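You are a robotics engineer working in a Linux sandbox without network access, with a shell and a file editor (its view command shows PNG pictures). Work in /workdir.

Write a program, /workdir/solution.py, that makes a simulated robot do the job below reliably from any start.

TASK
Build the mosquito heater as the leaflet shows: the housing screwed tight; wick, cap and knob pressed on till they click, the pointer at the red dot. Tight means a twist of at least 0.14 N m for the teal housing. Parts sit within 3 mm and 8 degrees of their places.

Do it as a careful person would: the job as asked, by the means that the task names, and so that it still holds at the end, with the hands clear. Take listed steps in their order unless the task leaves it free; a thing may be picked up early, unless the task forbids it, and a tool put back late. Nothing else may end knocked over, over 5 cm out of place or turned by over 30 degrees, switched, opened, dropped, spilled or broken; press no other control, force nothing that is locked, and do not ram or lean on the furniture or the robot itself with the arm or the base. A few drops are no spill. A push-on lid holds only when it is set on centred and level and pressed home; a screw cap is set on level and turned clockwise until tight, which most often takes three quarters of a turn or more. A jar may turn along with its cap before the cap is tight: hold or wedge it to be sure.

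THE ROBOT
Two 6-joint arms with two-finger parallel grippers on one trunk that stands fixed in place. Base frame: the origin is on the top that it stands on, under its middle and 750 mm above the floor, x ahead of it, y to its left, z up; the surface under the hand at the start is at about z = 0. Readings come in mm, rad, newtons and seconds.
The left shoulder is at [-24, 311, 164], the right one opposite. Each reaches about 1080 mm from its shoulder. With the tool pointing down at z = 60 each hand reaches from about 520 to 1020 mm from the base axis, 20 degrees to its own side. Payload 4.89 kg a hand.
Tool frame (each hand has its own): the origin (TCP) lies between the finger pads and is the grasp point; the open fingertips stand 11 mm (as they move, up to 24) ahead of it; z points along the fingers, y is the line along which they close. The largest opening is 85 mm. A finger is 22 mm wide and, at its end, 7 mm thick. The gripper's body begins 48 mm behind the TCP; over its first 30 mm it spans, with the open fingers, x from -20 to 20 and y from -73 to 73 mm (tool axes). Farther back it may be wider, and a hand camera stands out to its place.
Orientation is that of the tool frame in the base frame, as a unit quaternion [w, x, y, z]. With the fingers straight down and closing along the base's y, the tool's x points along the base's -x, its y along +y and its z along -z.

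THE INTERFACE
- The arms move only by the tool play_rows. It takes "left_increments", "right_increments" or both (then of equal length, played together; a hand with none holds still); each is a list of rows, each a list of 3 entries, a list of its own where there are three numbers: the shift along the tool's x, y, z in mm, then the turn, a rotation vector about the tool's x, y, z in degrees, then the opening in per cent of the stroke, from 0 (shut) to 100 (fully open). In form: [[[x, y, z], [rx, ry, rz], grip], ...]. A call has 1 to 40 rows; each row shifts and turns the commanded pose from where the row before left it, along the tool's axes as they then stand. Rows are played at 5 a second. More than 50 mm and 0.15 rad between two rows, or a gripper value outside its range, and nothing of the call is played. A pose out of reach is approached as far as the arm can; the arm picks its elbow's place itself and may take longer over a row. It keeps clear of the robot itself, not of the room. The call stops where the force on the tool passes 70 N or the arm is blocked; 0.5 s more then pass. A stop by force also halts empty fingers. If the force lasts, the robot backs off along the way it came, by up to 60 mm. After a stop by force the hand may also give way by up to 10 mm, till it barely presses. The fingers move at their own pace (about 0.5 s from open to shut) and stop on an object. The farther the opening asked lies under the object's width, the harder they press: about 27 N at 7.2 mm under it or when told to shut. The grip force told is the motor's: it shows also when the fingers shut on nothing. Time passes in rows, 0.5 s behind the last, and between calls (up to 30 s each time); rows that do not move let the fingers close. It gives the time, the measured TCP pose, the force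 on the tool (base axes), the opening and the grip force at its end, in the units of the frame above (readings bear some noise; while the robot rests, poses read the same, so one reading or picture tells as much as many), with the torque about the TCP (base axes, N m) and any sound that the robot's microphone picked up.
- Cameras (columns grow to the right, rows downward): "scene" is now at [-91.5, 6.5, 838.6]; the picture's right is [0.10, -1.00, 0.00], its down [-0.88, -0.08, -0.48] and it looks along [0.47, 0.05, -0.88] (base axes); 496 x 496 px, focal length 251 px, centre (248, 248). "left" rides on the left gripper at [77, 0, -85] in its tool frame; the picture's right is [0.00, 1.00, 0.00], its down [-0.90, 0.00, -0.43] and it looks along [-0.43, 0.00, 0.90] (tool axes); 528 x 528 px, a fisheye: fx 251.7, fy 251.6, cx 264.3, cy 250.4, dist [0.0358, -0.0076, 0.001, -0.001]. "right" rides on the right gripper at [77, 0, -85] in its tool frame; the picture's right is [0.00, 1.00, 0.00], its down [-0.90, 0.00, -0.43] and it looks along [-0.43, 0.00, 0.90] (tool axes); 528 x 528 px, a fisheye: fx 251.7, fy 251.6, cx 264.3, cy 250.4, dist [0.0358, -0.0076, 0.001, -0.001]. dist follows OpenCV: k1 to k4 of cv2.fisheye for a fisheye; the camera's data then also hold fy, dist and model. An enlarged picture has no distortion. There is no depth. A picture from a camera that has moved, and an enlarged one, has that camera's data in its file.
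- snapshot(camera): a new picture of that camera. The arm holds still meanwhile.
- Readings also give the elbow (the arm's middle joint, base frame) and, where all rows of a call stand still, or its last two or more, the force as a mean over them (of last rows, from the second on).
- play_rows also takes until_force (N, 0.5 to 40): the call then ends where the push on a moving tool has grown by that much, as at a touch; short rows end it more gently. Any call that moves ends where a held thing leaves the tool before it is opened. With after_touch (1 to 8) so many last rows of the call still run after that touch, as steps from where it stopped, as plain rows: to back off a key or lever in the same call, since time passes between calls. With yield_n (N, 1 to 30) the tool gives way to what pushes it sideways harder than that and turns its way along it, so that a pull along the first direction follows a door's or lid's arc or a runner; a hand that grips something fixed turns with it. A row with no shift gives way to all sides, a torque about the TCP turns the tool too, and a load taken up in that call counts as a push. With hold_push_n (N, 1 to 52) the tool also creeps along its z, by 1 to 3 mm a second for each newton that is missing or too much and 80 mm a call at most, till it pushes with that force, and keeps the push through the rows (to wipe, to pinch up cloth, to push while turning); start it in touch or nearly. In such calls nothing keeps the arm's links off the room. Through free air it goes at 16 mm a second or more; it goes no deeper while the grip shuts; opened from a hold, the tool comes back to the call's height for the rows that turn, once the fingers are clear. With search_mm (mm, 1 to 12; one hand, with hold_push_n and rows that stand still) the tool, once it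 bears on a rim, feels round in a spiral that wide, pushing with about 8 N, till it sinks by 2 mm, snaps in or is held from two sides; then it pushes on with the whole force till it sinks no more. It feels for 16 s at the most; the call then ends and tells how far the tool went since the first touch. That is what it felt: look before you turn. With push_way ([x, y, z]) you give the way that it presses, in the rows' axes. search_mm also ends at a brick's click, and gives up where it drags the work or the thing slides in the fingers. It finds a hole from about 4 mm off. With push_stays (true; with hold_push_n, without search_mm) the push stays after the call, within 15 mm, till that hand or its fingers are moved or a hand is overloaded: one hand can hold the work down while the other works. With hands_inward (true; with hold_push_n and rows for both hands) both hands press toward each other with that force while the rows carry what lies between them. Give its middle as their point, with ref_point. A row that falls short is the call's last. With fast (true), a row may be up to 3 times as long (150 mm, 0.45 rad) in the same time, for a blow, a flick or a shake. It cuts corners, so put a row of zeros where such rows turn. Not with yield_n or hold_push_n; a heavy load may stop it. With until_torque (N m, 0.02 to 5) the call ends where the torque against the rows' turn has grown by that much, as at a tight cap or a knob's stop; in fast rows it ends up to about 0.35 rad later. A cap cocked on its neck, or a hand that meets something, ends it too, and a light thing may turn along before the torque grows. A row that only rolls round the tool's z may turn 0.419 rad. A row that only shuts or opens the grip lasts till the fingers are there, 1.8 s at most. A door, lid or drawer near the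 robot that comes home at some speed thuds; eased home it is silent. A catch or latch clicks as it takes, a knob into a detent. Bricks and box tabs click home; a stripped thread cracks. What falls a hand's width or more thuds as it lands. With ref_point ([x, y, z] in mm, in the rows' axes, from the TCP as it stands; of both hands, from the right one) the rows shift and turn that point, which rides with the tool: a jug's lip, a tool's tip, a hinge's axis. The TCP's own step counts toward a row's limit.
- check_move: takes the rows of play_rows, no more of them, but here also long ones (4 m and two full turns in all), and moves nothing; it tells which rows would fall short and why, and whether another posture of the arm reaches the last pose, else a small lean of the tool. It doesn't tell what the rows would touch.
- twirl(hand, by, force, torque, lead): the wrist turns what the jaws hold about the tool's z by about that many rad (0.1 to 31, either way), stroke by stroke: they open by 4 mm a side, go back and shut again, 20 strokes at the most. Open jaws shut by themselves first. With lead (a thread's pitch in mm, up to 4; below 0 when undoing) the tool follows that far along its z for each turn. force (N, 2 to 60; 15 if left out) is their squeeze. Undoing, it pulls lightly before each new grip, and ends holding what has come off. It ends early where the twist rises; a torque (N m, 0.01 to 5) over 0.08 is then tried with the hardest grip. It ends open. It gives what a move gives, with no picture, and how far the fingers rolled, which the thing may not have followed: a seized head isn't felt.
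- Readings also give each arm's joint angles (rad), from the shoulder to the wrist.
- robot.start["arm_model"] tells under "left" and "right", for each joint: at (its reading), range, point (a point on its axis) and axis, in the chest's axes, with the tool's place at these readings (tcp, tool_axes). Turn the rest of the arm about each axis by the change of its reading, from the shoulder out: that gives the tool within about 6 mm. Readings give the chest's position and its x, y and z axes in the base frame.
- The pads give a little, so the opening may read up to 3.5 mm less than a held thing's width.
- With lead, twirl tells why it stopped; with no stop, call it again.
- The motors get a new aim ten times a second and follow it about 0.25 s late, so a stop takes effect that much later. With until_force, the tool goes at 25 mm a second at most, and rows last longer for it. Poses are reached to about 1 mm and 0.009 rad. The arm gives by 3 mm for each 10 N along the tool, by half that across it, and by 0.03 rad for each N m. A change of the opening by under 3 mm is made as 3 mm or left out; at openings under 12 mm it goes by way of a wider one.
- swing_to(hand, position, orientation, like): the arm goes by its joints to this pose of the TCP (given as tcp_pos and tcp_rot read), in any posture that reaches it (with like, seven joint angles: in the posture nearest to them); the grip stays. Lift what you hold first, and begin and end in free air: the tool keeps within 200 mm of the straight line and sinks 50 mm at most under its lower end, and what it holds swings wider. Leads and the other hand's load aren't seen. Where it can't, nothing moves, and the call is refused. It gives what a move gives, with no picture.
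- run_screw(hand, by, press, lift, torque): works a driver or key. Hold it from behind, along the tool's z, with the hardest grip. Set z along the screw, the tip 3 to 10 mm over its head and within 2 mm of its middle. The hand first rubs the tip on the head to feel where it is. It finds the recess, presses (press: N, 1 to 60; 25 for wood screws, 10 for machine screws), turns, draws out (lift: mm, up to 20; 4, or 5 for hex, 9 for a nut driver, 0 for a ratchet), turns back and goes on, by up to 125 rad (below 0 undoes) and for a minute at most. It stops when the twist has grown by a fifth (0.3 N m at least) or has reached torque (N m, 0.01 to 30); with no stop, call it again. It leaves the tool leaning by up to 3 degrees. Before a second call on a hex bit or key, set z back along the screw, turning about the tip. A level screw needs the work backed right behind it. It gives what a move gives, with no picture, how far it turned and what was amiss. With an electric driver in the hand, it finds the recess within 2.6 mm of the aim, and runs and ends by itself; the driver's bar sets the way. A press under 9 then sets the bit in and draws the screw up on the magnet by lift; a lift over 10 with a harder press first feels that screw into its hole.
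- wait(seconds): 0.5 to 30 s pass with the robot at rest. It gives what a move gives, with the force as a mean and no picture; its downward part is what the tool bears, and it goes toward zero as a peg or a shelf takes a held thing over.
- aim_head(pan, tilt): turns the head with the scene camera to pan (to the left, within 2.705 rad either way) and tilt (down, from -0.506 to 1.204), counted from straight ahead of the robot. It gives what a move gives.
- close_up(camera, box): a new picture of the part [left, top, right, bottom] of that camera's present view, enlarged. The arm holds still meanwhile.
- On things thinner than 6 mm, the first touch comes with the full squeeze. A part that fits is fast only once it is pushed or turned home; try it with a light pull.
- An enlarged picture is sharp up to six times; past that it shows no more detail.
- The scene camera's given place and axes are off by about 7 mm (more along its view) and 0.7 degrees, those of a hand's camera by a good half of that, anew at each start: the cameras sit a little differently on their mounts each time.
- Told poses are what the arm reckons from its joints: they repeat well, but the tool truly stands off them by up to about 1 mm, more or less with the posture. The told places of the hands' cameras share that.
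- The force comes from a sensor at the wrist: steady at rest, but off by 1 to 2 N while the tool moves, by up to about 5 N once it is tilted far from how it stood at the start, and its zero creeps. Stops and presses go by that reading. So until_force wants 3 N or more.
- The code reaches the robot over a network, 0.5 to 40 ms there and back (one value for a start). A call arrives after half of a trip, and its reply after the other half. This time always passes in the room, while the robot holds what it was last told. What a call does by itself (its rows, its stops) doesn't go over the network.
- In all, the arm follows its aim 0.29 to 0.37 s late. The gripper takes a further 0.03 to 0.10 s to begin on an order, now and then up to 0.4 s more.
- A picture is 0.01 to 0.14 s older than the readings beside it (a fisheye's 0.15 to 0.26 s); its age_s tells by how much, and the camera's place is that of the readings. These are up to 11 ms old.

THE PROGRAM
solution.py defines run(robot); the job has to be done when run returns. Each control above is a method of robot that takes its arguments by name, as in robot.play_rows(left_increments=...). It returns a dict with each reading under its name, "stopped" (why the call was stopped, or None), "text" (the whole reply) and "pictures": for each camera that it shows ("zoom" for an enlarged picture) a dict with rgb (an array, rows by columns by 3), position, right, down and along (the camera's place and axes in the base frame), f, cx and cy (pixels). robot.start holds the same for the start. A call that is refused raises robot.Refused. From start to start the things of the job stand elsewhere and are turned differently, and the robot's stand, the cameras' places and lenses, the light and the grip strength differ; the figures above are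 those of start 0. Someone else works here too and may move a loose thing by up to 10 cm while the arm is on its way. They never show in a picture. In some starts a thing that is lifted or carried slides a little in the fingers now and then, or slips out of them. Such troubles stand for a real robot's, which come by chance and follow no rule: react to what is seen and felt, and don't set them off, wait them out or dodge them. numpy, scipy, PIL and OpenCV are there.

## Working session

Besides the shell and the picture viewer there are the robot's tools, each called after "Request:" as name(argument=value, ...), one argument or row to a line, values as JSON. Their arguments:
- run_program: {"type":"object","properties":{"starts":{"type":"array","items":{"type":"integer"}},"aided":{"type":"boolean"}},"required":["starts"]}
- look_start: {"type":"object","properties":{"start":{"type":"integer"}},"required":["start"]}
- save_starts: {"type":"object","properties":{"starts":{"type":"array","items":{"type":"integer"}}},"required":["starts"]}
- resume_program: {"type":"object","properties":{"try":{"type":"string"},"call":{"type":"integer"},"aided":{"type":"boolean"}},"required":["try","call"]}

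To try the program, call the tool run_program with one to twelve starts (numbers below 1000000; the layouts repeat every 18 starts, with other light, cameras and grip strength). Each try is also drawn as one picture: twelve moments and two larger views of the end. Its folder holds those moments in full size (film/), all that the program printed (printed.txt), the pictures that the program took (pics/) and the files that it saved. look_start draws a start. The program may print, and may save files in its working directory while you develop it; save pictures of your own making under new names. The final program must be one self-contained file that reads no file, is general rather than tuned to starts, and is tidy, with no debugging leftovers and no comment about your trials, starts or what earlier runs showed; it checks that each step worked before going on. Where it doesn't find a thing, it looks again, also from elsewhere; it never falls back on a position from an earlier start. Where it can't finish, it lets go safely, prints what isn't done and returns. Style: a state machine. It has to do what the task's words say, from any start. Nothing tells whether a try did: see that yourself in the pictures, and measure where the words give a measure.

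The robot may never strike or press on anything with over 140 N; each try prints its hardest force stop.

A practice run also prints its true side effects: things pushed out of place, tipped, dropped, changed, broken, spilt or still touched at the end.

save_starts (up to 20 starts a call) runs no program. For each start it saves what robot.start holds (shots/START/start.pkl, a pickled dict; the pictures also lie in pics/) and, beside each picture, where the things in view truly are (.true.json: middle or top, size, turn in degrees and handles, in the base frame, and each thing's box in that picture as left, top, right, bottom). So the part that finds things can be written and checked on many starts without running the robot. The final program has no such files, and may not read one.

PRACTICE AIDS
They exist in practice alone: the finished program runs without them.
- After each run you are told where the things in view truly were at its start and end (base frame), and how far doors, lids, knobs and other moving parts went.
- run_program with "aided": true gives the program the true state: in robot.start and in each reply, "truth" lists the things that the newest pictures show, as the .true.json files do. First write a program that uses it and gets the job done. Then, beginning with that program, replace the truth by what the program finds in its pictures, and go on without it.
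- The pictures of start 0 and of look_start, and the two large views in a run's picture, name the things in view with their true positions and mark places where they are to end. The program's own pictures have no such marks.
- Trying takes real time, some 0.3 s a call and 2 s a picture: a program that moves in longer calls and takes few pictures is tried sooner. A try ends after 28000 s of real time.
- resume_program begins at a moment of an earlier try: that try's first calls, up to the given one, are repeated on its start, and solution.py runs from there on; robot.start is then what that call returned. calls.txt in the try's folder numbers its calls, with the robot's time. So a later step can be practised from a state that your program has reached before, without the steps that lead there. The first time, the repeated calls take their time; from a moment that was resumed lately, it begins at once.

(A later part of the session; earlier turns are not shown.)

```bash
cd /workdir && cat src/c_arm.py src/d_scene.py
```

```text
# ---------------------------------------------------------------- the arms
# A stance is (x, y, z, yaw, pitch) of the tool. Yaw is the heading of the
# camera's side; a positive pitch leans the wrist toward that side.

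STROKE = 85.0
SPARE = 14.0    # the fingers open so much wider than a part
PAD_HALF, PAD_LENGTH = 11.0, 37.5
FINGERS_DOWN = np.diag([1.0, -1.0, -1.0])
UP, YAW = np.eye(5)[2:4]


def tool_pose(stance):
    stance = np.asarray(stance, float)
    flat = stance.reshape(-1, 5)
    frames = pose(flat[:, :3], about(Z, flat[:, 3]) @ about(Y, flat[:, 4]) @ FINGERS_DOWN)
    return frames.reshape(stance.shape[:-1] + (4, 4))


def stances_for(point, targets, yaws, pitches):
    """Stances that bring a point of the tool's frame to the targets."""
    stances = np.stack(np.broadcast_arrays(*np.transpose(targets), yaws, pitches), -1).astype(float)
    stances[..., :3] -= tool_pose(stances)[..., :3, :3] @ point
    return stances


def between(stances, step, turn=7.5):
    """Stances along a route, at most one step and one turn apart, without the first."""
    out = []
    for a, b in zip(stances, stances[1:]):
        gap = np.subtract(b, a)
        count = int(max(np.linalg.norm(gap[:3]) / step, np.linalg.norm(gap[3:]) / turn)) + 1
        out.extend(np.linspace(a, b, count + 1)[1:])
    return np.array(out)


def tip_reach(opening):
    """How far the fingertips stand ahead of the TCP; the fingers swing on links."""
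    return np.sqrt(57.15 ** 2 - (opening / 2 - 5.4) ** 2) - 32.7


def pad_middle(opening):
    return (tip_reach(opening) - PAD_HALF) * Z


def pad_reach(angle):
    """How far a pad's rounded end reaches from its middle, at an angle to the finger."""
    return 4 + 7 * (abs(np.cos(np.radians(angle))) + abs(np.sin(np.radians(angle))))


def righting_pitch(held):
    """The tool's pitch at which a held part is upright."""
    return float(np.degrees(np.arctan2(-held[0, 2], -held[2, 2])))


def hand_balls(opening):
    """The gripper, its camera and the wrist as balls (x, y, z, radius) in the tool frame."""
    tip, inner = tip_reach(opening), opening / 2
    finger = [(x, inner + 3.5, tip - z, 3.5) for x in (-7.5, 0, 7.5) for z in (3.5, 10, 18, 26, 34)]
    finger += [(x, inner + 9, tip - z, 5) for x in (-5, 5) for z in (11, 20, 30)]
    finger += [(x, inner + 14, tip - 41, 7) for x in (-7, 7)]
    low, high = np.array([inner + 25, tip - 50]), np.array([55.5 + 0.75 * opening ** 0.5, -63 - opening / 3.6])
    finger += [(x, *(low + t * (high - low)), 7) for x in (-8, 0, 8) for t in np.linspace(0, 1, 6)]
    finger += [(x, inner + 7, tip - 44, 7) for x in (-13, 13)]
    body = [(0, y, -68, 21) for y in (-22, 0, 22)] + [(0, 0, z, 41) for z in range(-120, -200, -18)]
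    body += [(0, 0, z, 47) for z in (-205, -230, -255)]
    body += [(80, 0, -97, 21), (56, 0, -110, 14), (-40, -8, -100, 23), (-40, 8, -100, 23)]
    return np.array(finger + [(x, -y, z, r) for x, y, z, r in finger] + body, float)


def part_balls(part, frame):
    """A part as balls of no radius."""
    return np.pad(to_world(frame, part.shape.skin()), ((0, 0), (0, 1)))


class Arm:
    SHOULDER_HEIGHT, UPPER_ARM, FOREARM = 164.0, 425.0, 392.0
    WRIST, WRIST_LINK, WRIST_OFFSET = 242.0, 100.0, 134.0
    GIVE = 0.3      # mm for each newton along the tool

    def __init__(self, robot, name, readings):
        self.robot, self.name, self.readings = robot, name, readings
        self.side = 1 if name == "left" else -1
        self.base = np.array(robot.start["arm_model"][name]["point"][0][:2])
        self.bias = np.zeros(3)                         # of the told position, against the camera's
        self.aim, self.aim_known = self.frame, True     # the pose that the rows have asked for
        self.opening = min(self.width, STROKE)
        self.lens = robot.start["pictures"][name]
        self.camera = np.linalg.inv(self.frame) @ View(self.lens, pose()).told
        self.mount, self.calibrated = pose(), False
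        self.clicked = False

    def read(self, what):
        return np.array(self.readings[f"{self.name}_{what}"], float)

    @property
    def frame(self):
        turn = Rotation.from_quat(np.roll(self.read("tcp_rot"), -1))
        return pose(self.read("tcp_pos") + self.bias, turn.as_matrix())

    @property
    def width(self):
        return float(self.read("grip_width"))

    @property
    def twist(self):
        """Torque against a clockwise turn."""
        return float(self.read("ft_torque")[2])

    @property
    def stance(self):
        frame = self.aim
        pitch = np.degrees(np.arctan2(-frame[2, 0], -frame[2, 2]))
        return self.unwound(np.array([*frame[:3, 3], heading(frame[:3, 1]) + 90, pitch]))

    def wrist(self, stances):
        return point_of(tool_pose(stances), -self.WRIST * Z)

    def bearing(self, stances):
        """Heading of the plane in which the arm bends."""
        out = self.wrist(stances)[..., :2] - self.base
        sine = np.minimum(self.WRIST_OFFSET / np.linalg.norm(out, axis=-1), 1)
        return np.degrees(np.arctan2(out[..., 1], out[..., 0]) + self.side * np.arcsin(sine))

    def roll(self, stances):
        """Roughly the last joint's angle from the middle of its range."""
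        return stances[..., 3] - self.bearing(stances) - 180 * self.side

    def unwound(self, stances):
        """The same poses with the yaw that the last joint can reach."""
        roll = self.roll(stances)
        return stances + np.multiply.outer(wrapped(roll) - roll, YAW)

    def might_reach(self, stances):
        return (np.abs(self.roll(stances)) < 165) & (apart(self.wrist(stances), self.base) > 245)

    def balls(self, stances, carried):
        """Centres and radii of the balls that ride on the tool, and of those on wrist and forearm."""
        frames, plane = tool_pose(stances), about(Z, self.bearing(stances))
        ahead, normal = plane[..., 0], plane[..., 1]
        joint = self.wrist(stances) + self.WRIST_LINK * unit(np.cross(normal, frames[..., :3, 2]))
        links = [joint + self.side * t * normal for t in (-15, 30, 80, self.WRIST_OFFSET)]
        out, up = apart(links[-1], self.base), links[-1][..., 2] - self.SHOULDER_HEIGHT
        span = np.hypot(out, up)
        cosine = (self.FOREARM ** 2 + span ** 2 - self.UPPER_ARM ** 2) / (2 * self.FOREARM * span)
        slope = (np.arccos(np.clip(cosine, -1, 1)) - np.arctan2(up, out))[..., None]
        links += [links[-1] + t * (np.sin(slope) * Z - np.cos(slope) * ahead) for t in (55, 110, 165, 220)]
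        return (np.concatenate([to_world(frames, carried[:, :3]), np.stack(links, -2)], -2),
                np.concatenate([carried[:, 3], [50] * len(links)]))

    def _rows(self, frames):
        steps = np.linalg.inv(np.concatenate([self.aim[None], frames[:-1]])) @ frames
        turns = Rotation.from_matrix(steps[:, :3, :3]).as_rotvec(degrees=True)
        return {f"{self.name}_increments": [[step[:3, 3].tolist(), turn.tolist(), 100 * self.opening / STROKE]
                                            for step, turn in zip(steps, turns)]}

    def reaches(self, route):
        """Whether the arm can follow the route without meeting the robot or a joint's end."""
        for coarse in (1, 2, 4):
            stances = between([self.stance, *route], 90 * coarse, 30 * coarse)
            if len(stances) <= 40:
                break
        return "fall short" not in self.robot.check_move(**self._rows(tool_pose(stances)))["text"]

    def play(self, frames, **options):
        """Pass through the poses. Returns why the arm stopped early, or None."""
        for first in range(0, len(frames), 40):
            batch = frames[first:first + 40]
            reply = self.robot.play_rows(**self._rows(batch), **options)
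            self.readings.update(reply)
            self._track(batch[-1], reply["stopped"] or "search_mm" in options, "hold_push_n" in options)
            self.clicked |= any("heard" in line and ("snap" in line or "click" in line)
                                for line in reply["text"].splitlines())
            if reply["stopped"]:
                return reply["stopped"]
        return None

    def _track(self, goal, diverted, pushed):
        """Update the aim. The joints stick a little, so one reading corrects it only in part."""
        actual, force = self.frame, self.read("ft_force")
        loaded = np.linalg.norm(force) > 7
        if pushed:
            self.aim = actual if diverted else shifted(goal, (actual - goal)[2, 3] * Z)
            self.aim, self.aim_known = shifted(self.aim, -self.GIVE * force[2] * Z), False
        elif diverted or np.linalg.norm((goal - actual)[:3, 3]) > (12 if loaded else 4):
            self.aim, self.aim_known = actual, False
        elif loaded:
            self.aim = goal
        else:
            travel = np.linalg.norm((goal - self.aim)[:3, 3])
            share = min(0.1 + np.sqrt(travel) / 25, 0.8) if self.aim_known else 1.0
            error = Rotation.from_matrix(actual[:3, :3] @ goal[:3, :3].T).as_rotvec()
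            turn = Rotation.from_rotvec(error * (share / 2 if self.aim_known else 1)).as_matrix()
            self.aim = pose(goal[:3, 3] + share * (actual - goal)[:3, 3], turn @ goal[:3, :3])
            self.aim_known = True

    def move(self, *route, step=30, turn=7.5, **options):
        """Follow a route and come to rest at its end."""
        stances = between([self.stance, *route, route[-1], route[-1]], step, turn)
        return self.play(tool_pose(stances), **options)

    def stay(self, rows, **options):
        return self.play(np.array([self.aim] * rows), **options)

    def grip(self, opening):
        self.opening = float(np.clip(opening, 0, STROKE))
        self.stay(3)

    def press(self, force, **options):
        """Push straight down."""
        self.stay(4, hold_push_n=force, push_way=(-self.aim[2, :3]).tolist(), **options)

    def ease(self):
        """Take back a downward push."""
        slack = (self.frame - self.aim)[2, 3]
        if slack > 0.8:
            self.move(self.stance + slack * UP)

    def look(self, point, radius):
        """An enlarged picture of what lies within a radius of a point."""
        lens, size = self.lens, self.lens["rgb"].shape[0]
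        ray = to_local(self.frame @ self.camera @ self.mount, point)
        angle = np.arctan2(np.hypot(*ray[:2]), ray[2])
        angle *= 1 + sum(k * angle ** (2 * i + 2) for i, k in enumerate(lens["dist"]))
        half = int(np.clip(lens["f"] * np.arctan(radius / np.linalg.norm(ray)), size / 12, size / 3.4))
        middle = np.array([lens["cx"], lens["cy"]]) + lens["f"] * angle * unit(ray[:2])
        u, v = (int(c) for c in np.clip(middle, half, size - half))
        reply = self.robot.close_up(camera=self.name, box=[u - half, v - half, u + half, v + half])
        return View(reply["pictures"]["zoom"], self.mount)

    def tool_in(self, view):
        """The tool's pose when a picture was taken."""
        return view.told @ np.linalg.inv(self.camera)

    def block_fingers(self, view, front_only=False):
        """Leave the fingers out of a picture; only their front half can hide a gripped part."""
        inner, tip, tool = self.width / 2, tip_reach(self.width), self.tool_in(view)
        depth = np.array([-0.1 if front_only else -1, 1])
        for side in (-1, 1):
            view.block(to_world(tool, grid(12 * depth, side * np.array([inner - 0.7, inner + 13]),
                                           [tip + 0.5, tip - PAD_LENGTH])))
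            view.block(to_world(tool, grid(19 * depth, side * np.array([inner, inner + 33]),
                                           [tip - PAD_LENGTH, tip - 60])))

    def calibrate(self, sights):
        """Take the errors of camera mount and position reading from (tool pose, view, fit) of the foot.

        Returns the foot's pose, or None where the sights don't agree on one.
        """
        level, first = Freedom((X, Y), (Z,)), sights[0][2].frame

        def unpack(x):
            return (pose(x[:3], Rotation.from_rotvec(x[3:6], degrees=True).as_matrix()),
                    level.vary(shifted(first, -first[2, 3] * Z), x[6:])[0])

        def misses(x):
            mount, foot = unpack(x)
            for _, view, _ in sights:
                view.mount = mount
            return [fit.misses(view, foot) / view.scale(foot[:3, 3]) for _, view, fit in sights]

        best = least_squares(lambda x: np.concatenate([*misses(x), x[:3] / 100, x[3:6] / 2]),
                             np.zeros(9), loss="soft_l1", f_scale=0.3).x
        if max(np.median(np.abs(miss)) for miss in misses(best)) > 0.45:
            return None
        self.mount, foot = unpack(best)
        offsets = np.linalg.lstsq(np.vstack([np.column_stack([tool[:3, :3], X, Y]) for tool, _, _ in sights]),
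                                  np.concatenate([(view.told - tool)[:3, 3] for tool, view, _ in sights]),
                                  rcond=None)[0]
        turn = Rotation.from_matrix([tool[:3, :3].T @ view.told[:3, :3] for tool, view, _ in sights]).mean()
        self.camera, self.bias = pose(offsets[:3], turn.as_matrix()), np.append(offsets[3:], 0)
        self.aim, self.calibrated = shifted(self.aim, self.bias), True
        return foot


# ------------------------------------------------- what stands on the table

@dataclass
class Block:
    frame: np.ndarray
    half: tuple

    def distance(self, points):
        over = np.abs(to_local(self.frame, points)) - self.half
        return np.linalg.norm(np.maximum(over, 0), axis=-1) + np.minimum(over.max(-1), 0)


@dataclass
class Post:
    frame: np.ndarray
    radius: float
    low: float
    high: float

    def distance(self, points):
        local = to_local(self.frame, points)
        out = np.hypot(local[..., 0], local[..., 1]) - self.radius
        up = np.maximum(self.low - local[..., 2], local[..., 2] - self.high)
        return np.hypot(np.maximum(out, 0), np.maximum(up, 0)) + np.minimum(np.maximum(out, up), 0)


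def posts(shape, frame):
    return [Post(frame, outer + 1, low, high) for _, outer, low, high in shape.tubes]


def gaps(obstacles, centres, radii=0):
    """The least gap between sets of balls and each obstacle, which is a list of solids."""
    return np.stack([np.min([(solid.distance(centres) - radii).min(-1) for solid in obstacle], 0)
                     for obstacle in obstacles], -1)


def crowding(gap):
    """A cost that grows as the gaps to the obstacles narrow."""
    return np.where(gap.min(-1) < 0.5, np.inf, (np.maximum(15 - gap, 0) ** 2).sum(-1))


ELBOW_ROOM = 64.0   # wanted around the heater's axis
MAX_SHIFT = 36.0    # of the foot, to get that room


class Scene:
    """Where things were last seen."""

    def __init__(self, arms):
        mast = [Post(pose(), 58, 0, 46), Post(pose(), 50, 0, 88), Block(pose((-30, 0, 97.5)), (102, 27, 10)),
                Block(pose((-11, 0, 100), about(Y, -13)), (26, 19, 800))]
        self.robot_body = [mast] + [[Post(pose((*arm.base, 0)), 80, 0, 235)] for arm in arms]
        self.leaflet = self.foot = None
        self.trays = {}         # by side
        self.holders = {}       # the wick's holder, in the frame of the tray on that side
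        self.loose = {}         # by part
        self.built = []

    def heater(self):
        """The foot's shape with the parts that are built on its collar."""
        shape = FOOT
        for part in self.built:
            if part is not KNOB:
                shape = shape.stacked(part.shape, part.seat)
        return shape

    def seat(self, part, height):
        """A part's pose over its place on the heater; for the knob, x points at the red dot."""
        return self.foot @ pose((SHAFT[0] if part is KNOB else 0, 0, height), about(Z, heading(RED_DOT - SHAFT)))

    def sits(self, part, frame, height):
        """Whether a part is upright on its place, no higher than so, and turned as it should be."""
        local = np.linalg.inv(self.seat(part, 0)) @ frame
        return (apart(local[:3, 3], 0 * X) < 4 and lean(local) < 6 and part.seat - 3 < local[2, 3] < height
                and (part is not KNOB or abs(heading(local[:3, 0])) < 7))

    def obstacles(self, without=None):
        """Lists of solids; the first is the ground that the parts rest on."""
        found = [[Block(pose((0, 0, -50)), (2000, 2000, 50))], *self.robot_body]
        if self.leaflet is not None:
            found.append([Block(self.leaflet @ pose(turn=LEAFLET_LEAN) @ pose(100 * X),
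                                (103, LEAFLET_HALF + 15, LEAFLET_LENGTH + 3))])
        for side, tray in self.trays.items():
            found[0].append(Block(tray, (TRAY_HALF, TRAY_HALF, TRAY_FLOOR)))
            found.append([Block(tray @ pose(t @ (TRAY_HALF - 2, 0, 0), t), (3, TRAY_HALF, TRAY_RIM))
                          for t in about(Z, [0, 90, 180, 270])])
            if side in self.holders:
                found.append([Post(tray @ self.holders[side], HOLDER_RADIUS, 0, HOLDER_TOP)])
        if self.foot is not None and without is not COLLAR:
            found.append([Block(self.foot @ pose(FOOT_MIDDLE), FOOT_HALF + (1, 1, 0)),
                          *posts(self.heater(), self.foot)])
        return found + [posts(part.shape, frame) for part, frame in self.loose.items() if part is not without]

    def way_to_room(self):
        """The short shift of the foot that best lets the fingers circle the housing."""
        shifts, obstacles = places_near(0 * X, MAX_SHIFT, 4), self.obstacles(without=COLLAR)[1:]
        axis = to_world(self.foot, grid([0], [0], HOUSING.seat + HOUSING.tips + np.array([0, 30])))
        sole = to_world(self.foot, FOOT_MIDDLE + FOOT_HALF * grid(*[np.linspace(-1, 1, 9)] * 2, [-0.5]))
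        room, clearance = (gaps(obstacles, points + shifts[:, None]).min(1) for points in (axis, sole))
        costs = apart(shifts, 0 * X) + 3 * np.maximum(ELBOW_ROOM - room, 0) + 50 * np.maximum(5 - clearance, 0)
        return shifts[costs.argmin()]

    def surface(self, places):
        """The places raised onto the tray or the heater where one stands there."""
        places = places * (1, 1, 0)
        for tray in self.trays.values():
            places[np.abs(to_local(tray, places)[:, :2]).max(1) < TRAY_HALF, 2] = TRAY_FLOOR
        on_foot = to_local(self.foot, places)
        places[(np.abs(on_foot - FOOT_MIDDLE) < FOOT_HALF)[:, :2].all(1), 2] = DECK
        if HOUSING in self.built:
            places[apart(on_foot, 0 * X) < HOUSING.shape.radius, 2] = RING.seat
        return places

    def open_places(self, middle, radius, step):
        """Places around a middle where a loose part can lie."""
        places = self.surface(places_near(middle, radius, step))
        free = gaps(self.robot_body, places[:, None] + Z).min(1) > 3
        if self.leaflet is not None:
            x, y, _ = to_local(self.leaflet, places).T
            free &= (x < -3) | (np.abs(y) > LEAFLET_HALF + x)
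        return places[free]

    def note(self, part, frame):
        """Remember a loose part; an upright wick tells where its holder is."""
        self.loose[part] = frame
        for side, tray in self.trays.items():
            place = to_local(tray, frame[:3, 3])
            if part is WICK and lean(frame) < 10 and np.abs(place[:2]).max() < TRAY_HALF:
                self.holders[side] = pose(place * (1, 1, 0))


# ------------------------------------------------------ choosing stances

MAX_PITCH = 62.0
SEEING_PITCH = (-35.0, 46.0)    # beyond these the hand hides the heater from its camera
REGRASP_COST = 1500.0


class Planner:
    """Stances, with their costs, in which one arm can take or leave one part."""

    def __init__(self, scene, arm, part):
        self.scene, self.arm, self.part = scene, arm, part
        self.obstacles = scene.obstacles(without=part)
        self.hand = np.unique(np.vstack([hand_balls(part.width + SPARE), hand_balls(part.width)]), axis=0)

    def costs(self, stances):
        """For coming down into each stance and working the fingers there."""
        gap = np.min([gaps(self.obstacles, *self.arm.balls(stances + z * UP, self.hand))
                      for z in (0, 12, 28, 50)], 0)
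        yaw, pitch = np.abs(stances[:, 3:].T)
        return np.where(self.arm.might_reach(stances),
                        crowding(gap) + 0.1 * yaw + 3 * pitch + 0.05 * pitch ** 2, np.inf)

    def over_seat(self, held, yaws, height):
        """Stances that hold the part upright over its place. The knob's pointer sets the yaw itself."""
        seat, pitch = self.scene.seat(self.part, height), righting_pitch(held)
        if self.part is KNOB:
            pointer = (tool_pose((0, 0, 0, 0, pitch)) @ held)[:3, 0]
            yaws = np.full(np.shape(yaws), heading(seat[:3, 0]) - heading(pointer))
        return self.arm.unwound(stances_for(held[:3, 3], seat[:3, 3], yaws, pitch))

    def blinded(self, stances, held):
        """Whether the heater stands between the camera and the held knob."""
        tools = np.linalg.inv(self.scene.foot) @ tool_pose(stances)
        eyes = (tools @ self.arm.camera @ self.arm.mount)[..., None, :3, 3]
        skin = to_world(tools @ held, 1.2 * KNOB.shape.skin())
        return (self.part is KNOB) & hidden_by(self.scene.heater().tubes, skin, eyes).any(-1)

    def placings(self, held):
        stances = self.over_seat(held, np.arange(0, 360, 360 if self.part is KNOB else 15), self.part.rest + 2)
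        pitch = righting_pitch(held)
        least, most = (-25, 25) if self.part is KNOB else SEEING_PITCH
        steepness = 5 * max(pitch - 20, 0) if least < pitch < most else np.inf
        return stances, self.costs(stances) + steepness + 200 * self.blinded(stances, held)

    def grasp_stances(self, frame):
        """With the pads as far down the part as its place and the ground allow."""
        part, shape = self.part, self.part.shape
        if lean(frame) < 20:
            angles = grid(np.arange(0, 360, 15), [0, -8, 8, -16, 16])
        elif lean(frame) < 160:
            angles = grid(heading(frame[:3, 2]) + np.array([0, 180]), np.arange(-60, 61, 7.5))
        else:
            angles = grid(np.arange(0, 360, 15), [0, -32, 32, -45, 45])
        ground = to_world(frame, shape.skin())[:, 2].min()
        stances = []
        for yaw, pitch in angles:
            slant = righting_pitch(np.linalg.inv(tool_pose((0, 0, 0, yaw, pitch))) @ frame)
            depth = part.tips + pad_reach(slant)
            if abs(slant) > 110:
                depth = shape.height - depth
            pad = point_of(frame, depth * Z)
            pad[2] = max(pad[2], ground + 2 + pad_reach(pitch))
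            stances.append(stances_for(pad_middle(part.width), pad, yaw, pitch))
        return self.arm.unwound(np.array(stances))

    def grasps(self, frame):
        """The costs include what is needed after the grasp: a placing, or setting down and turning over."""
        stances = self.grasp_stances(frame)
        costs, sequels = self.costs(stances), {}
        for i in np.flatnonzero(np.isfinite(costs)):
            held = np.linalg.inv(tool_pose(stances[i])) @ frame
            slant = righting_pitch(held)
            key = i if self.part is KNOB else round(slant / 4)
            if key not in sequels:
                quarter_turns = np.ceil((abs(slant) - MAX_PITCH) / 90)
                sequels[key] = min(self.placings(held)[1].min(), REGRASP_COST * (1 + quarter_turns))
            costs[i] += sequels[key]
        return stances, costs

    def set_downs(self, held):
        """Stances that leave the part just over a free spot of a tray, as near upright as can be."""
        shape, slant = self.part.shape, righting_pitch(held)
        span = np.linspace(-1, 1, 5) * (TRAY_HALF - shape.reach - 20)
        spots = np.concatenate([to_world(tray, grid(span, span, [0])) for tray in self.scene.trays.values()])
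        spots = spots[apart(spots, self.arm.base) > 300]
        load = part_balls(self.part, held)
        options = []
        for way in shape.ways if self.part is not WICK else (LYING,):
            pitch = slant - np.copysign(way, slant)
            if abs(pitch) > MAX_PITCH:
                continue
            yaws = np.arange(0, 360, 30)
            stances = self.arm.unwound(stances_for(point_of(held, shape.middle), np.repeat(spots, len(yaws), 0),
                                                   np.tile(yaws, len(spots)), pitch))
            centres, radii = self.arm.balls(stances[:1], np.vstack([load, self.hand]))
            stances += (TRAY_FLOOR + 3 - (centres[..., 2] - radii).min()) * UP
            costs = (self.costs(stances) + REGRASP_COST * way / 90
                     + crowding(gaps(self.obstacles[1:], to_world(tool_pose(stances), load[:, :3])) / 2))
            if way == LYING:
                next_grasps = self.arm.unwound(stances + (0, 0, 5, 180 * (slant < 0), -48 - pitch))
                costs += np.minimum(self.costs(next_grasps), REGRASP_COST)
            options.append((stances, costs))
        if not options:
            raise Setback(f"the {self.part.name} can't be set down as it is held")
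        return tuple(np.concatenate(column) for column in zip(*options))

    def lift(self, frame):
        """How far the part must rise to be clear of what it stands in."""
        skin = to_world(frame, self.part.shape.skin())
        return next((z for z in range(20, 120, 10) if gaps(self.obstacles, skin + z * Z).min() > 6), 20)
```

```bash
cd /workdir && cat src/e_job.py
```

```text
# ------------------------------------------------------- the state machine

class State(Enum):
    CHANGE_ARM = auto()
    CALIBRATE = auto()
    SURVEY = auto()
    MAKE_ROOM = auto()
    FIND = auto()
    APPROACH = auto()
    GRASP = auto()
    CARRY = auto()
    SET_DOWN = auto()
    INSERT = auto()
    PRESS = auto()
    SCREW = auto()
    INSPECT = auto()
    RECOVER = auto()
    GIVE_UP = auto()
    WITHDRAW = auto()
    END = auto()


# Stances from which the hand camera overlooks the table before the robot, and how far it sees there.
HIGH_LOOKOUT = np.array([150.0, 0, 330, 0, 0])
LOOKOUTS = np.array([(110.0, 0, 190, 0, 0), (85, 190, 190, 0, 0), (85, -190, 190, 0, 0)])
FAR_LOOKOUTS = np.array([(220.0, 290, 330, 0, 0), (220, -290, 330, 0, 0)])
SIGHT = 170.0

MAX_SETBACKS = 12           # for one part
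TOUCH = 4.0                 # N
BUMP = 7.0                  # N
NUDGE = 8.0                 # N; enough to slide down a chamfer
PRESS_FORCES = (12, 18, 24, 30)
TAPS = [0 * X, 0 * X, *(size * way for size, way in itertools.product((1.2, 2.4), (X, -X, Y, -Y)))]
SCREW_PUSH, TIGHTEN_PUSH = 12, 16       # N; the push also keeps the foot from turning along
SNUG, TIGHT, END_STOP = 0.1, 0.19, 0.32     # N m


class Job:
    def __init__(self, robot):
        self.robot = robot
        readings = dict(robot.start)
        self.arm, self.idle_arm = Arm(robot, "left", readings), Arm(robot, "right", readings)
        self.scene = Scene((self.arm, self.idle_arm))
        self.held = None        # the carried part's pose in the tool frame
        self.target = None      # the stance that the hand is about to go down into
        self.setbacks = 0
        self.room_made = False
        self.flaws = []

    def run(self):
        state = State.CHANGE_ARM
        while state is not State.END:
            try:
                state = getattr(self, state.name.lower())()
            except (Setback, self.robot.Refused) as trouble:
                print(f"{self.part.name}, {state.name.lower()}: {trouble}")
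                self.setbacks += 1
                state = {State.GIVE_UP: State.WITHDRAW, State.WITHDRAW: State.END}.get(state, State.RECOVER)
        undone = [part.name for part in PARTS if part not in self.scene.built] + self.flaws
        print(f"Not done: {', '.join(undone)}." if undone else "The heater is built.")

    @property
    def part(self):
        """The part whose turn it is."""
        return PARTS[min(len(self.scene.built), len(PARTS) - 1)]

    @property
    def planner(self):
        return Planner(self.scene, self.arm, self.part)

    # ---- moving

    def route_to(self, goal, then=()):
        """The lowest clear route up, across and down to a stance, or None."""
        arm, start, obstacles = self.arm, self.arm.stance, self.scene.obstacles()
        carried = hand_balls(arm.width)
        if self.held is not None:
            carried = np.vstack([carried, part_balls(self.part, self.held)])

        def clearance(*stances):
            return gaps(obstacles, *arm.balls(between([stances[0], *stances], 10, 6), carried)).min(0)

        at_ends = np.minimum(np.minimum(clearance(start), clearance(goal)) - 1, 2)
        refusals = 0
        for margin, lift, detour in itertools.product((12, 2), range(0, 240, 20), (None, 130, 180)):
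            top = max(start[2], goal[2]) + lift
            across = [start + (top - start[2]) * UP, goal + (top - goal[2]) * UP]
            if detour:
                across.insert(1, np.r_[detour, (across[0][1:] + across[1][1:]) / 2])
            if clearance(*across).min() >= margin and (clearance(start, *across, goal) >= at_ends)[at_ends > 0].all():
                if arm.reaches([*across, goal, *then]):
                    return [*across, goal]
                refusals += 1
                if refusals == 3:
                    break
        return None

    def travel(self, *route):
        stopped = self.arm.move(*route, step=35 if self.held is None else 20)
        if stopped:
            self.check_grip()
            raise Setback(f"stopped on the way ({stopped})")

    def go(self, goal):
        """Travel to a stance if there is a route."""
        route = self.route_to(goal) if self.arm.might_reach(goal) else None
        if route:
            self.travel(*route)
        return route is not None

    def hover(self, stances, costs, height):
        """Make the cheapest stance in reach the target, and travel to a height over it."""
        for _ in range(14):
            best = costs.argmin()
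            if np.isinf(costs[best]):
                break
            route = self.route_to(stances[best] + height * UP, then=[stances[best]])
            if route:
                self.travel(*route)
                self.target = stances[best]
                return True
            costs[(np.abs(stances - stances[best]) < (45, 45, 45, 40, 5)).all(1)] += 100
            costs[best] = np.inf
        return False

    def creep(self, goal):
        """Move slowly, and stop at anything that is in the way."""
        for _ in range(2):
            if not self.arm.move(goal, step=5, until_force=BUMP):
                return
            self.check_grip()
        raise Setback("something is in the hand's way")

    def check_grip(self):
        if self.held is not None and abs(self.arm.width - self.part.width) > 4:
            self.scene.loose[self.part], self.held = self.arm.frame @ self.held, None
            self.scene.loose[self.part][2, 3] = 0
            raise Setback("it is no longer between the fingers")

    def reach_in(self):
        """Go down into the target and shut the fingers."""
        self.creep(self.target + (self.arm.stance - self.target)[2] * UP)
        self.creep(self.target)
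        self.arm.grip(0)

    def let_go(self):
        """Open the fingers and lift them clear of the part."""
        arm, part = self.arm, self.part
        arm.ease()
        arm.grip(arm.opening or arm.width + SPARE)
        self.held = None
        arm.move(arm.stance + (part.shape.height - part.tips + 15) * UP, step=8)

    # ---- looking

    def view(self, point, radius):
        """A picture of the table, without the fingers and what they hold."""
        view = self.arm.look(point, radius)
        self.arm.block_fingers(view)
        if self.held is not None:
            view.block(to_world(self.arm.tool_in(view) @ self.held, self.part.shape.skin()))
        return view

    def close_view(self, frame, margin=10):
        return self.view(point_of(frame, self.part.shape.middle), self.part.shape.reach + margin)

    def lookouts(self, near):
        """Visit the lookouts, nearest first, then again with the camera on other sides."""
        for yaw, stances in ((0, LOOKOUTS), (110, LOOKOUTS), (0, FAR_LOOKOUTS), (220, LOOKOUTS)):
            for stance in sorted(stances, key=lambda s: apart(s, near)):
                if self.go(stance + yaw * self.arm.side * YAW):
                    yield stance[:3] * (1, 1, 0)
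                elif not yaw and self.go(HIGH_LOOKOUT):
                    yield stance[:3] * (1, 1, 0)

    def spot_foot(self, point, radius):
        view = self.view(point, min(radius, SIGHT))
        return view, find_foot(view, self.scene.heater(), point, radius, self.arm.calibrated)

    def locate_foot(self):
        for point in self.lookouts(LOOKOUTS[0]):
            fit = self.spot_foot(point, 1.3 * SIGHT)[1]
            if fit.convinces():
                self.scene.foot = shifted(fit.frame, -fit.frame[2, 3] * Z)
                return
        raise Setback("the heater's foot is not to be seen")

    def measure_foot(self):
        """Bring the foot's pose up to date. Returns whether it is still about where it was."""
        scene, shape = self.scene, self.scene.heater()
        view = self.view(point_of(scene.foot, FOOT_MIDDLE + shape.height / 3 * Z), 75)
        fit = best_fit(view, shape, FOOT_FREEDOM.around(scene.foot, (6, 6, 6), 1.5), FOOT_FREEDOM, 1.5)
        if not fit.convinces(0.33, 0.7):
            self.locate_foot()
            return False
        scene.foot = fit.frame
        return True

    def measure_dial(self):
        """Sharpen the foot's place by the dial alone, unless the heater hides it."""
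        view = self.view(point_of(self.scene.foot, SHAFT), 35)
        fit = best_fit(view, DIAL, FLAT.around(self.scene.foot, (2, 2), 1), FLAT, 1)
        if fit.convinces(0.4, 0.8):
            self.scene.foot = fit.frame

    def measure_held(self):
        """See how the part lies between the pads, where it may slide and swivel."""
        self.check_grip()
        if self.planner.blinded(self.arm.stance, self.held):
            return
        part, shape = self.part, self.part.shape
        view = self.arm.look(point_of(self.arm.frame @ self.held, shape.middle), shape.reach + 12)
        self.arm.block_fingers(view, front_only=True)
        tool = self.arm.tool_in(view)
        fit = fit_gripped(view, part, tool @ self.held, tool @ pose(pad_middle(part.width)))
        if not is_part(part, fit):
            raise Setback("it can't be made out between the fingers")
        self.held = np.linalg.inv(tool) @ fit.frame

    def candidates(self, view, point, part, way):
        """Poses around a point in which a part could rest and the picture shows its colour."""
        scene, step = self.scene, 3.5 if way == LYING else 2
        places = scene.open_places(point, SIGHT, step)
        if part is WICK and way == STANDING:
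            places = places + (HOLDER_FLOOR - TRAY_FLOOR) * Z
        if way == LYING:
            places = places[view.shows(part.shape.colour, places + part.shape.radius * Z) > 0.5]
        poses = resting(part.shape, places, way)
        if way == STANDING and part is self.part:
            poses = np.concatenate([poses, [scene.seat(part, z) for z in np.arange(part.seat, part.entry + 2, 2)]])
        return poses[colour_share(view, part.shape, poses) > 0.5] if len(poses) else poses

    def take_stock(self, view, point):
        """Note the tray that a wide picture shows. Returns the parts seen upright, off the heater."""
        scene, side = self.scene, np.sign(point[1])
        if side:
            tray = find_tray(view, point)
            if tray.convinces(0.25, 0.6):
                scene.trays[side] = tray.frame
        fits = {part: best_fit(view, part.shape, self.candidates(view, point, part, STANDING), FLAT, 2)
                for part in PARTS if part not in scene.built
                and (part not in scene.loose or apart(scene.loose[part][:3, 3], point) < SIGHT)}
        return [(part, fit) for part, fit in fits.items() if is_part(part, fit) and fit.frame[2, 3] < DECK - 1]

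    def note_parts(self, sightings):
        """Take over the best sightings; no part is in two places, and no two are in one."""
        taken = {}
        for part, fit in sorted(sightings, key=lambda sighting: -sighting[1].score):
            if part not in taken and all(apart(fit.frame[:3, 3], place) > part.shape.radius + other.shape.radius - 3
                                         for other, place in taken.items()):
                taken[part] = fit.frame[:3, 3]
                self.scene.note(part, fit.frame)

    def identify(self, guess):
        """Look closely at what may be the part, either way round."""
        part, view = self.part, self.close_view(guess)
        flipped = guess @ pose(2 * part.shape.middle, about(Y, 180))
        return best_of([fit_loose(view, part, frame, (3, 3, 0)) for frame in (guess, flipped)
                        if lean(frame) < max(part.shape.ways) + 1])

    def search(self, point):
        """The part's pose if it is to be seen around a point."""
        part, view = self.part, self.view(point, SIGHT)
        self.note_parts(self.take_stock(view, point))
        fits = [Fit(pose())]
        for way in part.shape.ways:
            poses = self.candidates(view, point, part, way)
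            freedom = Freedom((X, Y), (Z,) if way == LYING else (), part.shape.middle, part.shape.reach)
            rough = best_fit(view, part.shape, poses, freedom, 3.5 if way == LYING else 2)
            if rough.score > 0.15:
                fits.append(self.identify(rough.frame))
            if is_part(part, fits[-1], surely=True):
                break
        return best_of(fits).frame if is_part(part, best_of(fits)) else None

    # ---- the states

    def change_arm(self):
        """Park the working arm behind its shoulder and bring the other over the work."""
        old, new = self.arm, self.idle_arm
        way_out = np.array([(110, 170, 480, 30, 0), (-40, 260, 600, 30, 0), (-90, 340, 620, 30, 0)])
        rise = [arm.stance + max(340 - arm.stance[2], 0) * UP for arm in (old, new)]
        self.travel(rise[0], *way_out * (1, old.side, 1, old.side, 1))
        self.arm, self.idle_arm = new, old
        way_in = way_out[1::-1] if new.stance[2] > 550 else np.array([(380, 250, 360, 110, 0)])
        self.travel(rise[1], *way_in * (1, new.side, 1, new.side, 1), HIGH_LOOKOUT)
        return State.FIND if new.calibrated else State.CALIBRATE

    def calibrate(self):
        """Look at the foot from four sides."""
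        arm, scene = self.arm, self.scene
        self.locate_foot()
        middle = point_of(scene.foot, FOOT_MIDDLE + scene.heater().height / 3 * Z)
        sights = []
        for aside, yaw in ((-55, 0), (55, 0), (0, 90), (0, 180), (30, 135), (-30, 45)):
            stance = np.array([np.clip(middle[0], 115, 160), middle[1] + aside, 165, yaw * arm.side, 0])
            if len(sights) < 4 and self.go(stance):
                view, fit = self.spot_foot(middle, 90)
                if fit.convinces(0.33, 0.7):
                    sights.append((arm.frame, view, fit))
        foot = arm.calibrate(sights) if len(sights) == 4 else None
        if foot is None:
            raise Setback("the views of the foot don't agree")
        scene.foot = foot
        return State.FIND if scene.trays else State.SURVEY

    def survey(self):
        """Get a first idea of the leaflet, the trays and the parts from high up."""
        if not self.go(HIGH_LOOKOUT):
            raise Setback("the lookout is out of reach")
        ahead = HIGH_LOOKOUT[:3] * (1, 1, 0) + 80 * X
        leaflet = find_leaflet(self.view(ahead, 1.6 * SIGHT), ahead)
        if leaflet.convinces():
            self.scene.leaflet = leaflet.frame
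        points = LOOKOUTS[1:, :3] * (1, 1, 0)
        self.note_parts([seen for point in points for seen in self.take_stock(self.view(point, SIGHT), point)])
        return State.FIND

    def make_room(self):
        """Move the foot a little, by its collar, away from what would hinder the fingers."""
        arm, scene, seen = self.arm, self.scene, self.scene.foot
        planner = Planner(scene, arm, COLLAR)
        stances = planner.grasp_stances(seen)
        arm.grip(COLLAR.width + SPARE)
        if not self.hover(stances, planner.costs(stances), height=scene.heater().height):
            self.room_made = True
        elif self.measure_foot():
            self.room_made = True
            self.target = self.target + (*(scene.foot - seen)[:3, 3], 0, 0)
            self.reach_in()
            shift = scene.way_to_room()
            arm.move(self.target + 4 * UP, step=2)
            self.creep(self.target + (*shift, 0, 0) + 4 * UP)
            arm.move(self.target + (*shift, 0, 0) - UP, step=1.4, until_force=TOUCH)
            scene.foot = shifted(scene.foot, shift)
            self.let_go()
            self.measure_foot()
        else:
            raise Setback("the foot is not where it was seen")
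        return State.FIND

    def find(self):
        scene, part = self.scene, self.part
        if not self.room_made and WICK not in scene.built and np.linalg.norm(scene.way_to_room()) > 14:
            return State.MAKE_ROOM
        near = scene.loose.pop(part, scene.foot)[:3, 3]
        if near[1] * self.arm.side > 130:
            scene.loose[part] = pose(near)
            return State.CHANGE_ARM
        self.arm.grip(STROKE)
        for point in self.lookouts(near):
            frame = self.search(point)
            if frame is not None:
                middle = point_of(frame, part.shape.middle)
                scene.loose = {other: place for other, place in scene.loose.items()
                               if apart(place[:3, 3], middle) > other.shape.radius}
                scene.note(part, frame)
                home = not part.fastening and scene.sits(part, frame, part.seat + 2.2)
                return self.tick_off() if home else State.APPROACH
        raise Setback("it is not to be seen")

    def approach(self):
        """Hover over the part and measure it from near by."""
        part, frame = self.part, self.scene.loose[self.part]
        self.arm.grip(part.width + SPARE)
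        if not self.hover(*self.planner.grasps(frame), height=part.shape.height - part.tips + 15):
            self.setbacks += 1
            return State.CHANGE_ARM if self.setbacks <= MAX_SETBACKS else State.GIVE_UP
        fit = fit_loose(self.close_view(frame), part, frame, (6, 6, 0))
        turn = Rotation.from_matrix(fit.frame[:3, :3] @ frame[:3, :3].T)
        shift = point_of(fit.frame, part.shape.middle) - point_of(frame, part.shape.middle)
        if not is_part(part, fit) or np.linalg.norm(shift) > 5 or np.degrees(turn.magnitude()) > 12:
            raise Setback("it is not where it was seen")
        self.scene.note(part, fit.frame)
        self.target = self.target + (*shift, 0, 0)
        return State.GRASP

    def grasp(self):
        arm, part, scene = self.arm, self.part, self.scene
        self.reach_in()
        frame = scene.loose.pop(part)
        self.held = np.linalg.inv(arm.frame) @ frame
        self.held[1, 3] = 0
        self.check_grip()
        arm.clicked = False
        if scene.sits(part, frame, part.rest + 1.5):
            return State[part.fastening.upper() or "INSPECT"]
        arm.move(self.target + self.planner.lift(frame) * UP, step=6)
        return State.CARRY

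    def carry(self):
        """Take the part over its place, higher than all of the heater."""
        self.measure_held()
        height = max(self.part.entry, self.scene.heater().height) - self.part.rest + 28
        for _ in range(3):
            if not self.hover(*self.planner.placings(self.held), height=height):
                return State.SET_DOWN
            if self.measure_foot():
                return State.INSERT
        raise Setback("the foot can't be made out from over it")

    def set_down(self):
        """Leave the part on a tray, to take it anew with a better grasp."""
        self.setbacks += 1
        self.put_away()
        return State.RECOVER

    def put_away(self):
        arm = self.arm
        if not self.hover(*self.planner.set_downs(self.held), height=25):
            raise Setback("there is no room to set it down")
        self.check_grip()
        arm.move(self.target - 6 * UP, step=2, until_force=TOUCH)
        self.scene.loose[self.part] = arm.frame @ self.held
        self.let_go()

    def over_seat(self, height):
        return self.planner.over_seat(self.held, self.target[3], height)

    def insert(self):
        """Line the part up and lower it; where it meets a rim, tap for the way in."""
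        arm, part = self.arm, self.part
        self.measure_held()
        if np.isinf(self.planner.costs(self.over_seat(part.rest + 2)[None])[0]):
            raise Setback("there is no room to put it on as it is held")
        if part is KNOB:
            self.measure_dial()
            self.creep(self.over_seat(part.entry + 35))
            self.measure_dial()
        else:
            self.creep(self.over_seat(self.scene.heater().height + 8))
            if not self.measure_foot():
                raise Setback("the foot is not where it was seen")
        self.measure_held()
        self.creep(self.over_seat((arm.frame @ self.held)[2, 3] - 2))
        for tap in TAPS:
            aside = (*about(Z, self.target[3]) @ tap, 0, 0)
            self.creep(self.over_seat(part.entry + 3) + aside)
            if self.lower(self.over_seat(part.seat - 3) + aside):
                return State[part.fastening.upper() or "INSPECT"]
            arm.move(arm.stance + max(part.entry + 3 - (arm.frame @ self.held)[2, 3], 2) * UP, step=3)
            self.measure_held()
        raise Setback("it doesn't go in")

    def lower(self, goal):
        """Lower the part for as long as it sinks. Returns whether it then rests on its place."""
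        arm, part = self.arm, self.part

        def rests():
            self.check_grip()
            height = part.rest + min(2.5, 0.6 * (part.entry - part.rest))
            return arm.clicked or self.scene.sits(part, arm.frame @ self.held, height)

        sunk = np.inf
        while sunk > 0.7 and not rests():
            before = arm.frame[2, 3]
            arm.move(goal, step=1.4, until_force=TOUCH)
            sunk = before - arm.frame[2, 3]
        if not rests():
            arm.press(NUDGE)
            arm.ease()
        if not rests() or (part is KNOB and not arm.clicked):
            self.measure_held()
        return rests()

    def press(self):
        """Push harder and harder till the part clicks; the knob's pointer is set right first."""
        arm = self.arm
        if self.part is KNOB and not arm.clicked:
            turn = wrapped(self.over_seat(KNOB.rest)[3] - arm.stance[3])
            if abs(turn) > 1.5:
                arm.move(arm.stance + turn * YAW, turn=2)
        for force in PRESS_FORCES:
            if not arm.clicked:
                arm.press(force)
        if not arm.clicked:
            arm.ease()
            raise Setback("it doesn't click")
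        return State.INSPECT

    def screw(self):
        """Turn the housing clockwise, stroke by stroke, till it is tight."""
        arm = self.arm
        self.scene.loose[HOUSING], self.held = arm.frame @ self.held, None
        turned, snug = 0, False
        while turned < 4 * 360:
            end = self.regrip_housing()
            turned += arm.stance[3] - end
            idle_twist = arm.twist
            arm.grip(0)
            if not snug:
                arm.press(SCREW_PUSH)
                snug = arm.move(arm.stance + (end - arm.stance[3]) * YAW, turn=6,
                                hold_push_n=SCREW_PUSH, until_torque=SNUG)
            if snug:
                arm.press(TIGHTEN_PUSH)
            firm = 0
            while snug and arm.stance[3] - end > 5:
                arm.move(arm.stance - 5 * YAW, hold_push_n=TIGHTEN_PUSH)
                twist = arm.twist - idle_twist
                snug, firm = twist > SNUG / 2, firm + 1 if twist > TIGHT else 0
                if twist > END_STOP or firm == 4:
                    return State.INSPECT
        raise Setback("it doesn't get tight")

    def regrip_housing(self):
        """Bring the open fingers round the housing to the start of the longest free stroke.

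        Returns the yaw at which that stroke ends.
        """
        arm, scene = self.arm, self.scene
        arm.ease()
        arm.grip(HOUSING.width + SPARE)
        guess = pose(scene.loose[HOUSING][:3, 3])
        fit = fit_loose(self.close_view(guess), HOUSING, guess, (4.5, 4.5, 3))
        if not is_part(HOUSING, fit) or lean(fit.frame) > 4:
            raise Setback("it doesn't sit level on its thread")
        scene.loose[HOUSING] = fit.frame
        scene.foot = shifted(scene.foot, (fit.frame - scene.foot)[:3, 3] * (1, 1, 0))
        pad = fit.frame[:3, 3] + (HOUSING.tips + PAD_HALF) * Z
        stances = stances_for(pad_middle(HOUSING.width), pad, np.arange(360, -360, -10), 0)
        gap = gaps(self.planner.obstacles, *arm.balls(stances, self.planner.hand))
        free = arm.might_reach(stances) & (gap.min(1) > 4)
        strokes = [(first, count) for count in (27, 20, 14, 10, 7, 4) for first in range(len(stances) - count)
                   if free[first:first + count].all()]
        strokes.sort(key=lambda s: (-s[1], crowding(gap[s[0]:s[0] + s[1]]).max() + abs(stances[s[0], 3]) / 10))
        for first, count in strokes[::2][:12]:
            start, end = stances[first], stances[first + count - 1]
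            swing = between([arm.stance, start], 10)
            if gaps(self.planner.obstacles, *arm.balls(swing, self.planner.hand)).min() > 2 \
                    and abs(arm.stance[4]) < 20 and arm.reaches([start, end]):
                self.travel(np.r_[start[:3], arm.stance[3], 0], start)
            elif route := self.route_to(start + 45 * UP, then=[start, end]):
                self.travel(*route)
                self.creep(start)
            else:
                continue
            return end[3]
        raise Setback("there is no room to turn it")

    def inspect(self):
        """Let go, and see that the part is home."""
        part, scene = self.part, self.scene
        self.let_go()
        seat = scene.seat(part, part.seat)
        fit = fit_loose(self.close_view(seat), part, seat, (4.5, 4.5, 3))
        if not (is_part(part, fit) and scene.sits(part, fit.frame, part.seat + 2.2)):
            if not part.fastening:
                raise Setback("it is not home")
            self.flaws.append(f"{part.name} (fast, but not seen to sit right)")
        return self.tick_off()

    def tick_off(self):
        part = self.part
        self.scene.loose.pop(part, None)
        self.scene.built.append(part)
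        self.setbacks = 0
        return State.WITHDRAW if part is PARTS[-1] else State.FIND

    def recover(self):
        """Back off, and go on from what the hand holds."""
        if self.setbacks > MAX_SETBACKS:
            return State.GIVE_UP
        self.check_grip()
        if self.held is not None:
            return State.SET_DOWN if self.setbacks % 3 == 0 else State.CARRY
        if self.arm.stance[2] < LOOKOUTS[0, 2]:
            self.let_go()
        if not self.arm.calibrated:
            return State.CALIBRATE
        return State.FIND if self.scene.trays else State.SURVEY

    def give_up(self):
        self.check_grip()
        if self.held is not None:
            self.put_away()
        return State.WITHDRAW

    def withdraw(self):
        """Leave the hand empty and clear of everything."""
        arm = self.arm
        if self.held is not None:
            arm.move(arm.stance - arm.stance[2] * UP, step=3, until_force=TOUCH)
        if arm.opening == 0:
            self.let_go()
        self.travel(arm.stance + max(240 - arm.stance[2], 0) * UP)
        return State.END


def run(robot):
    Job(robot).run()
```

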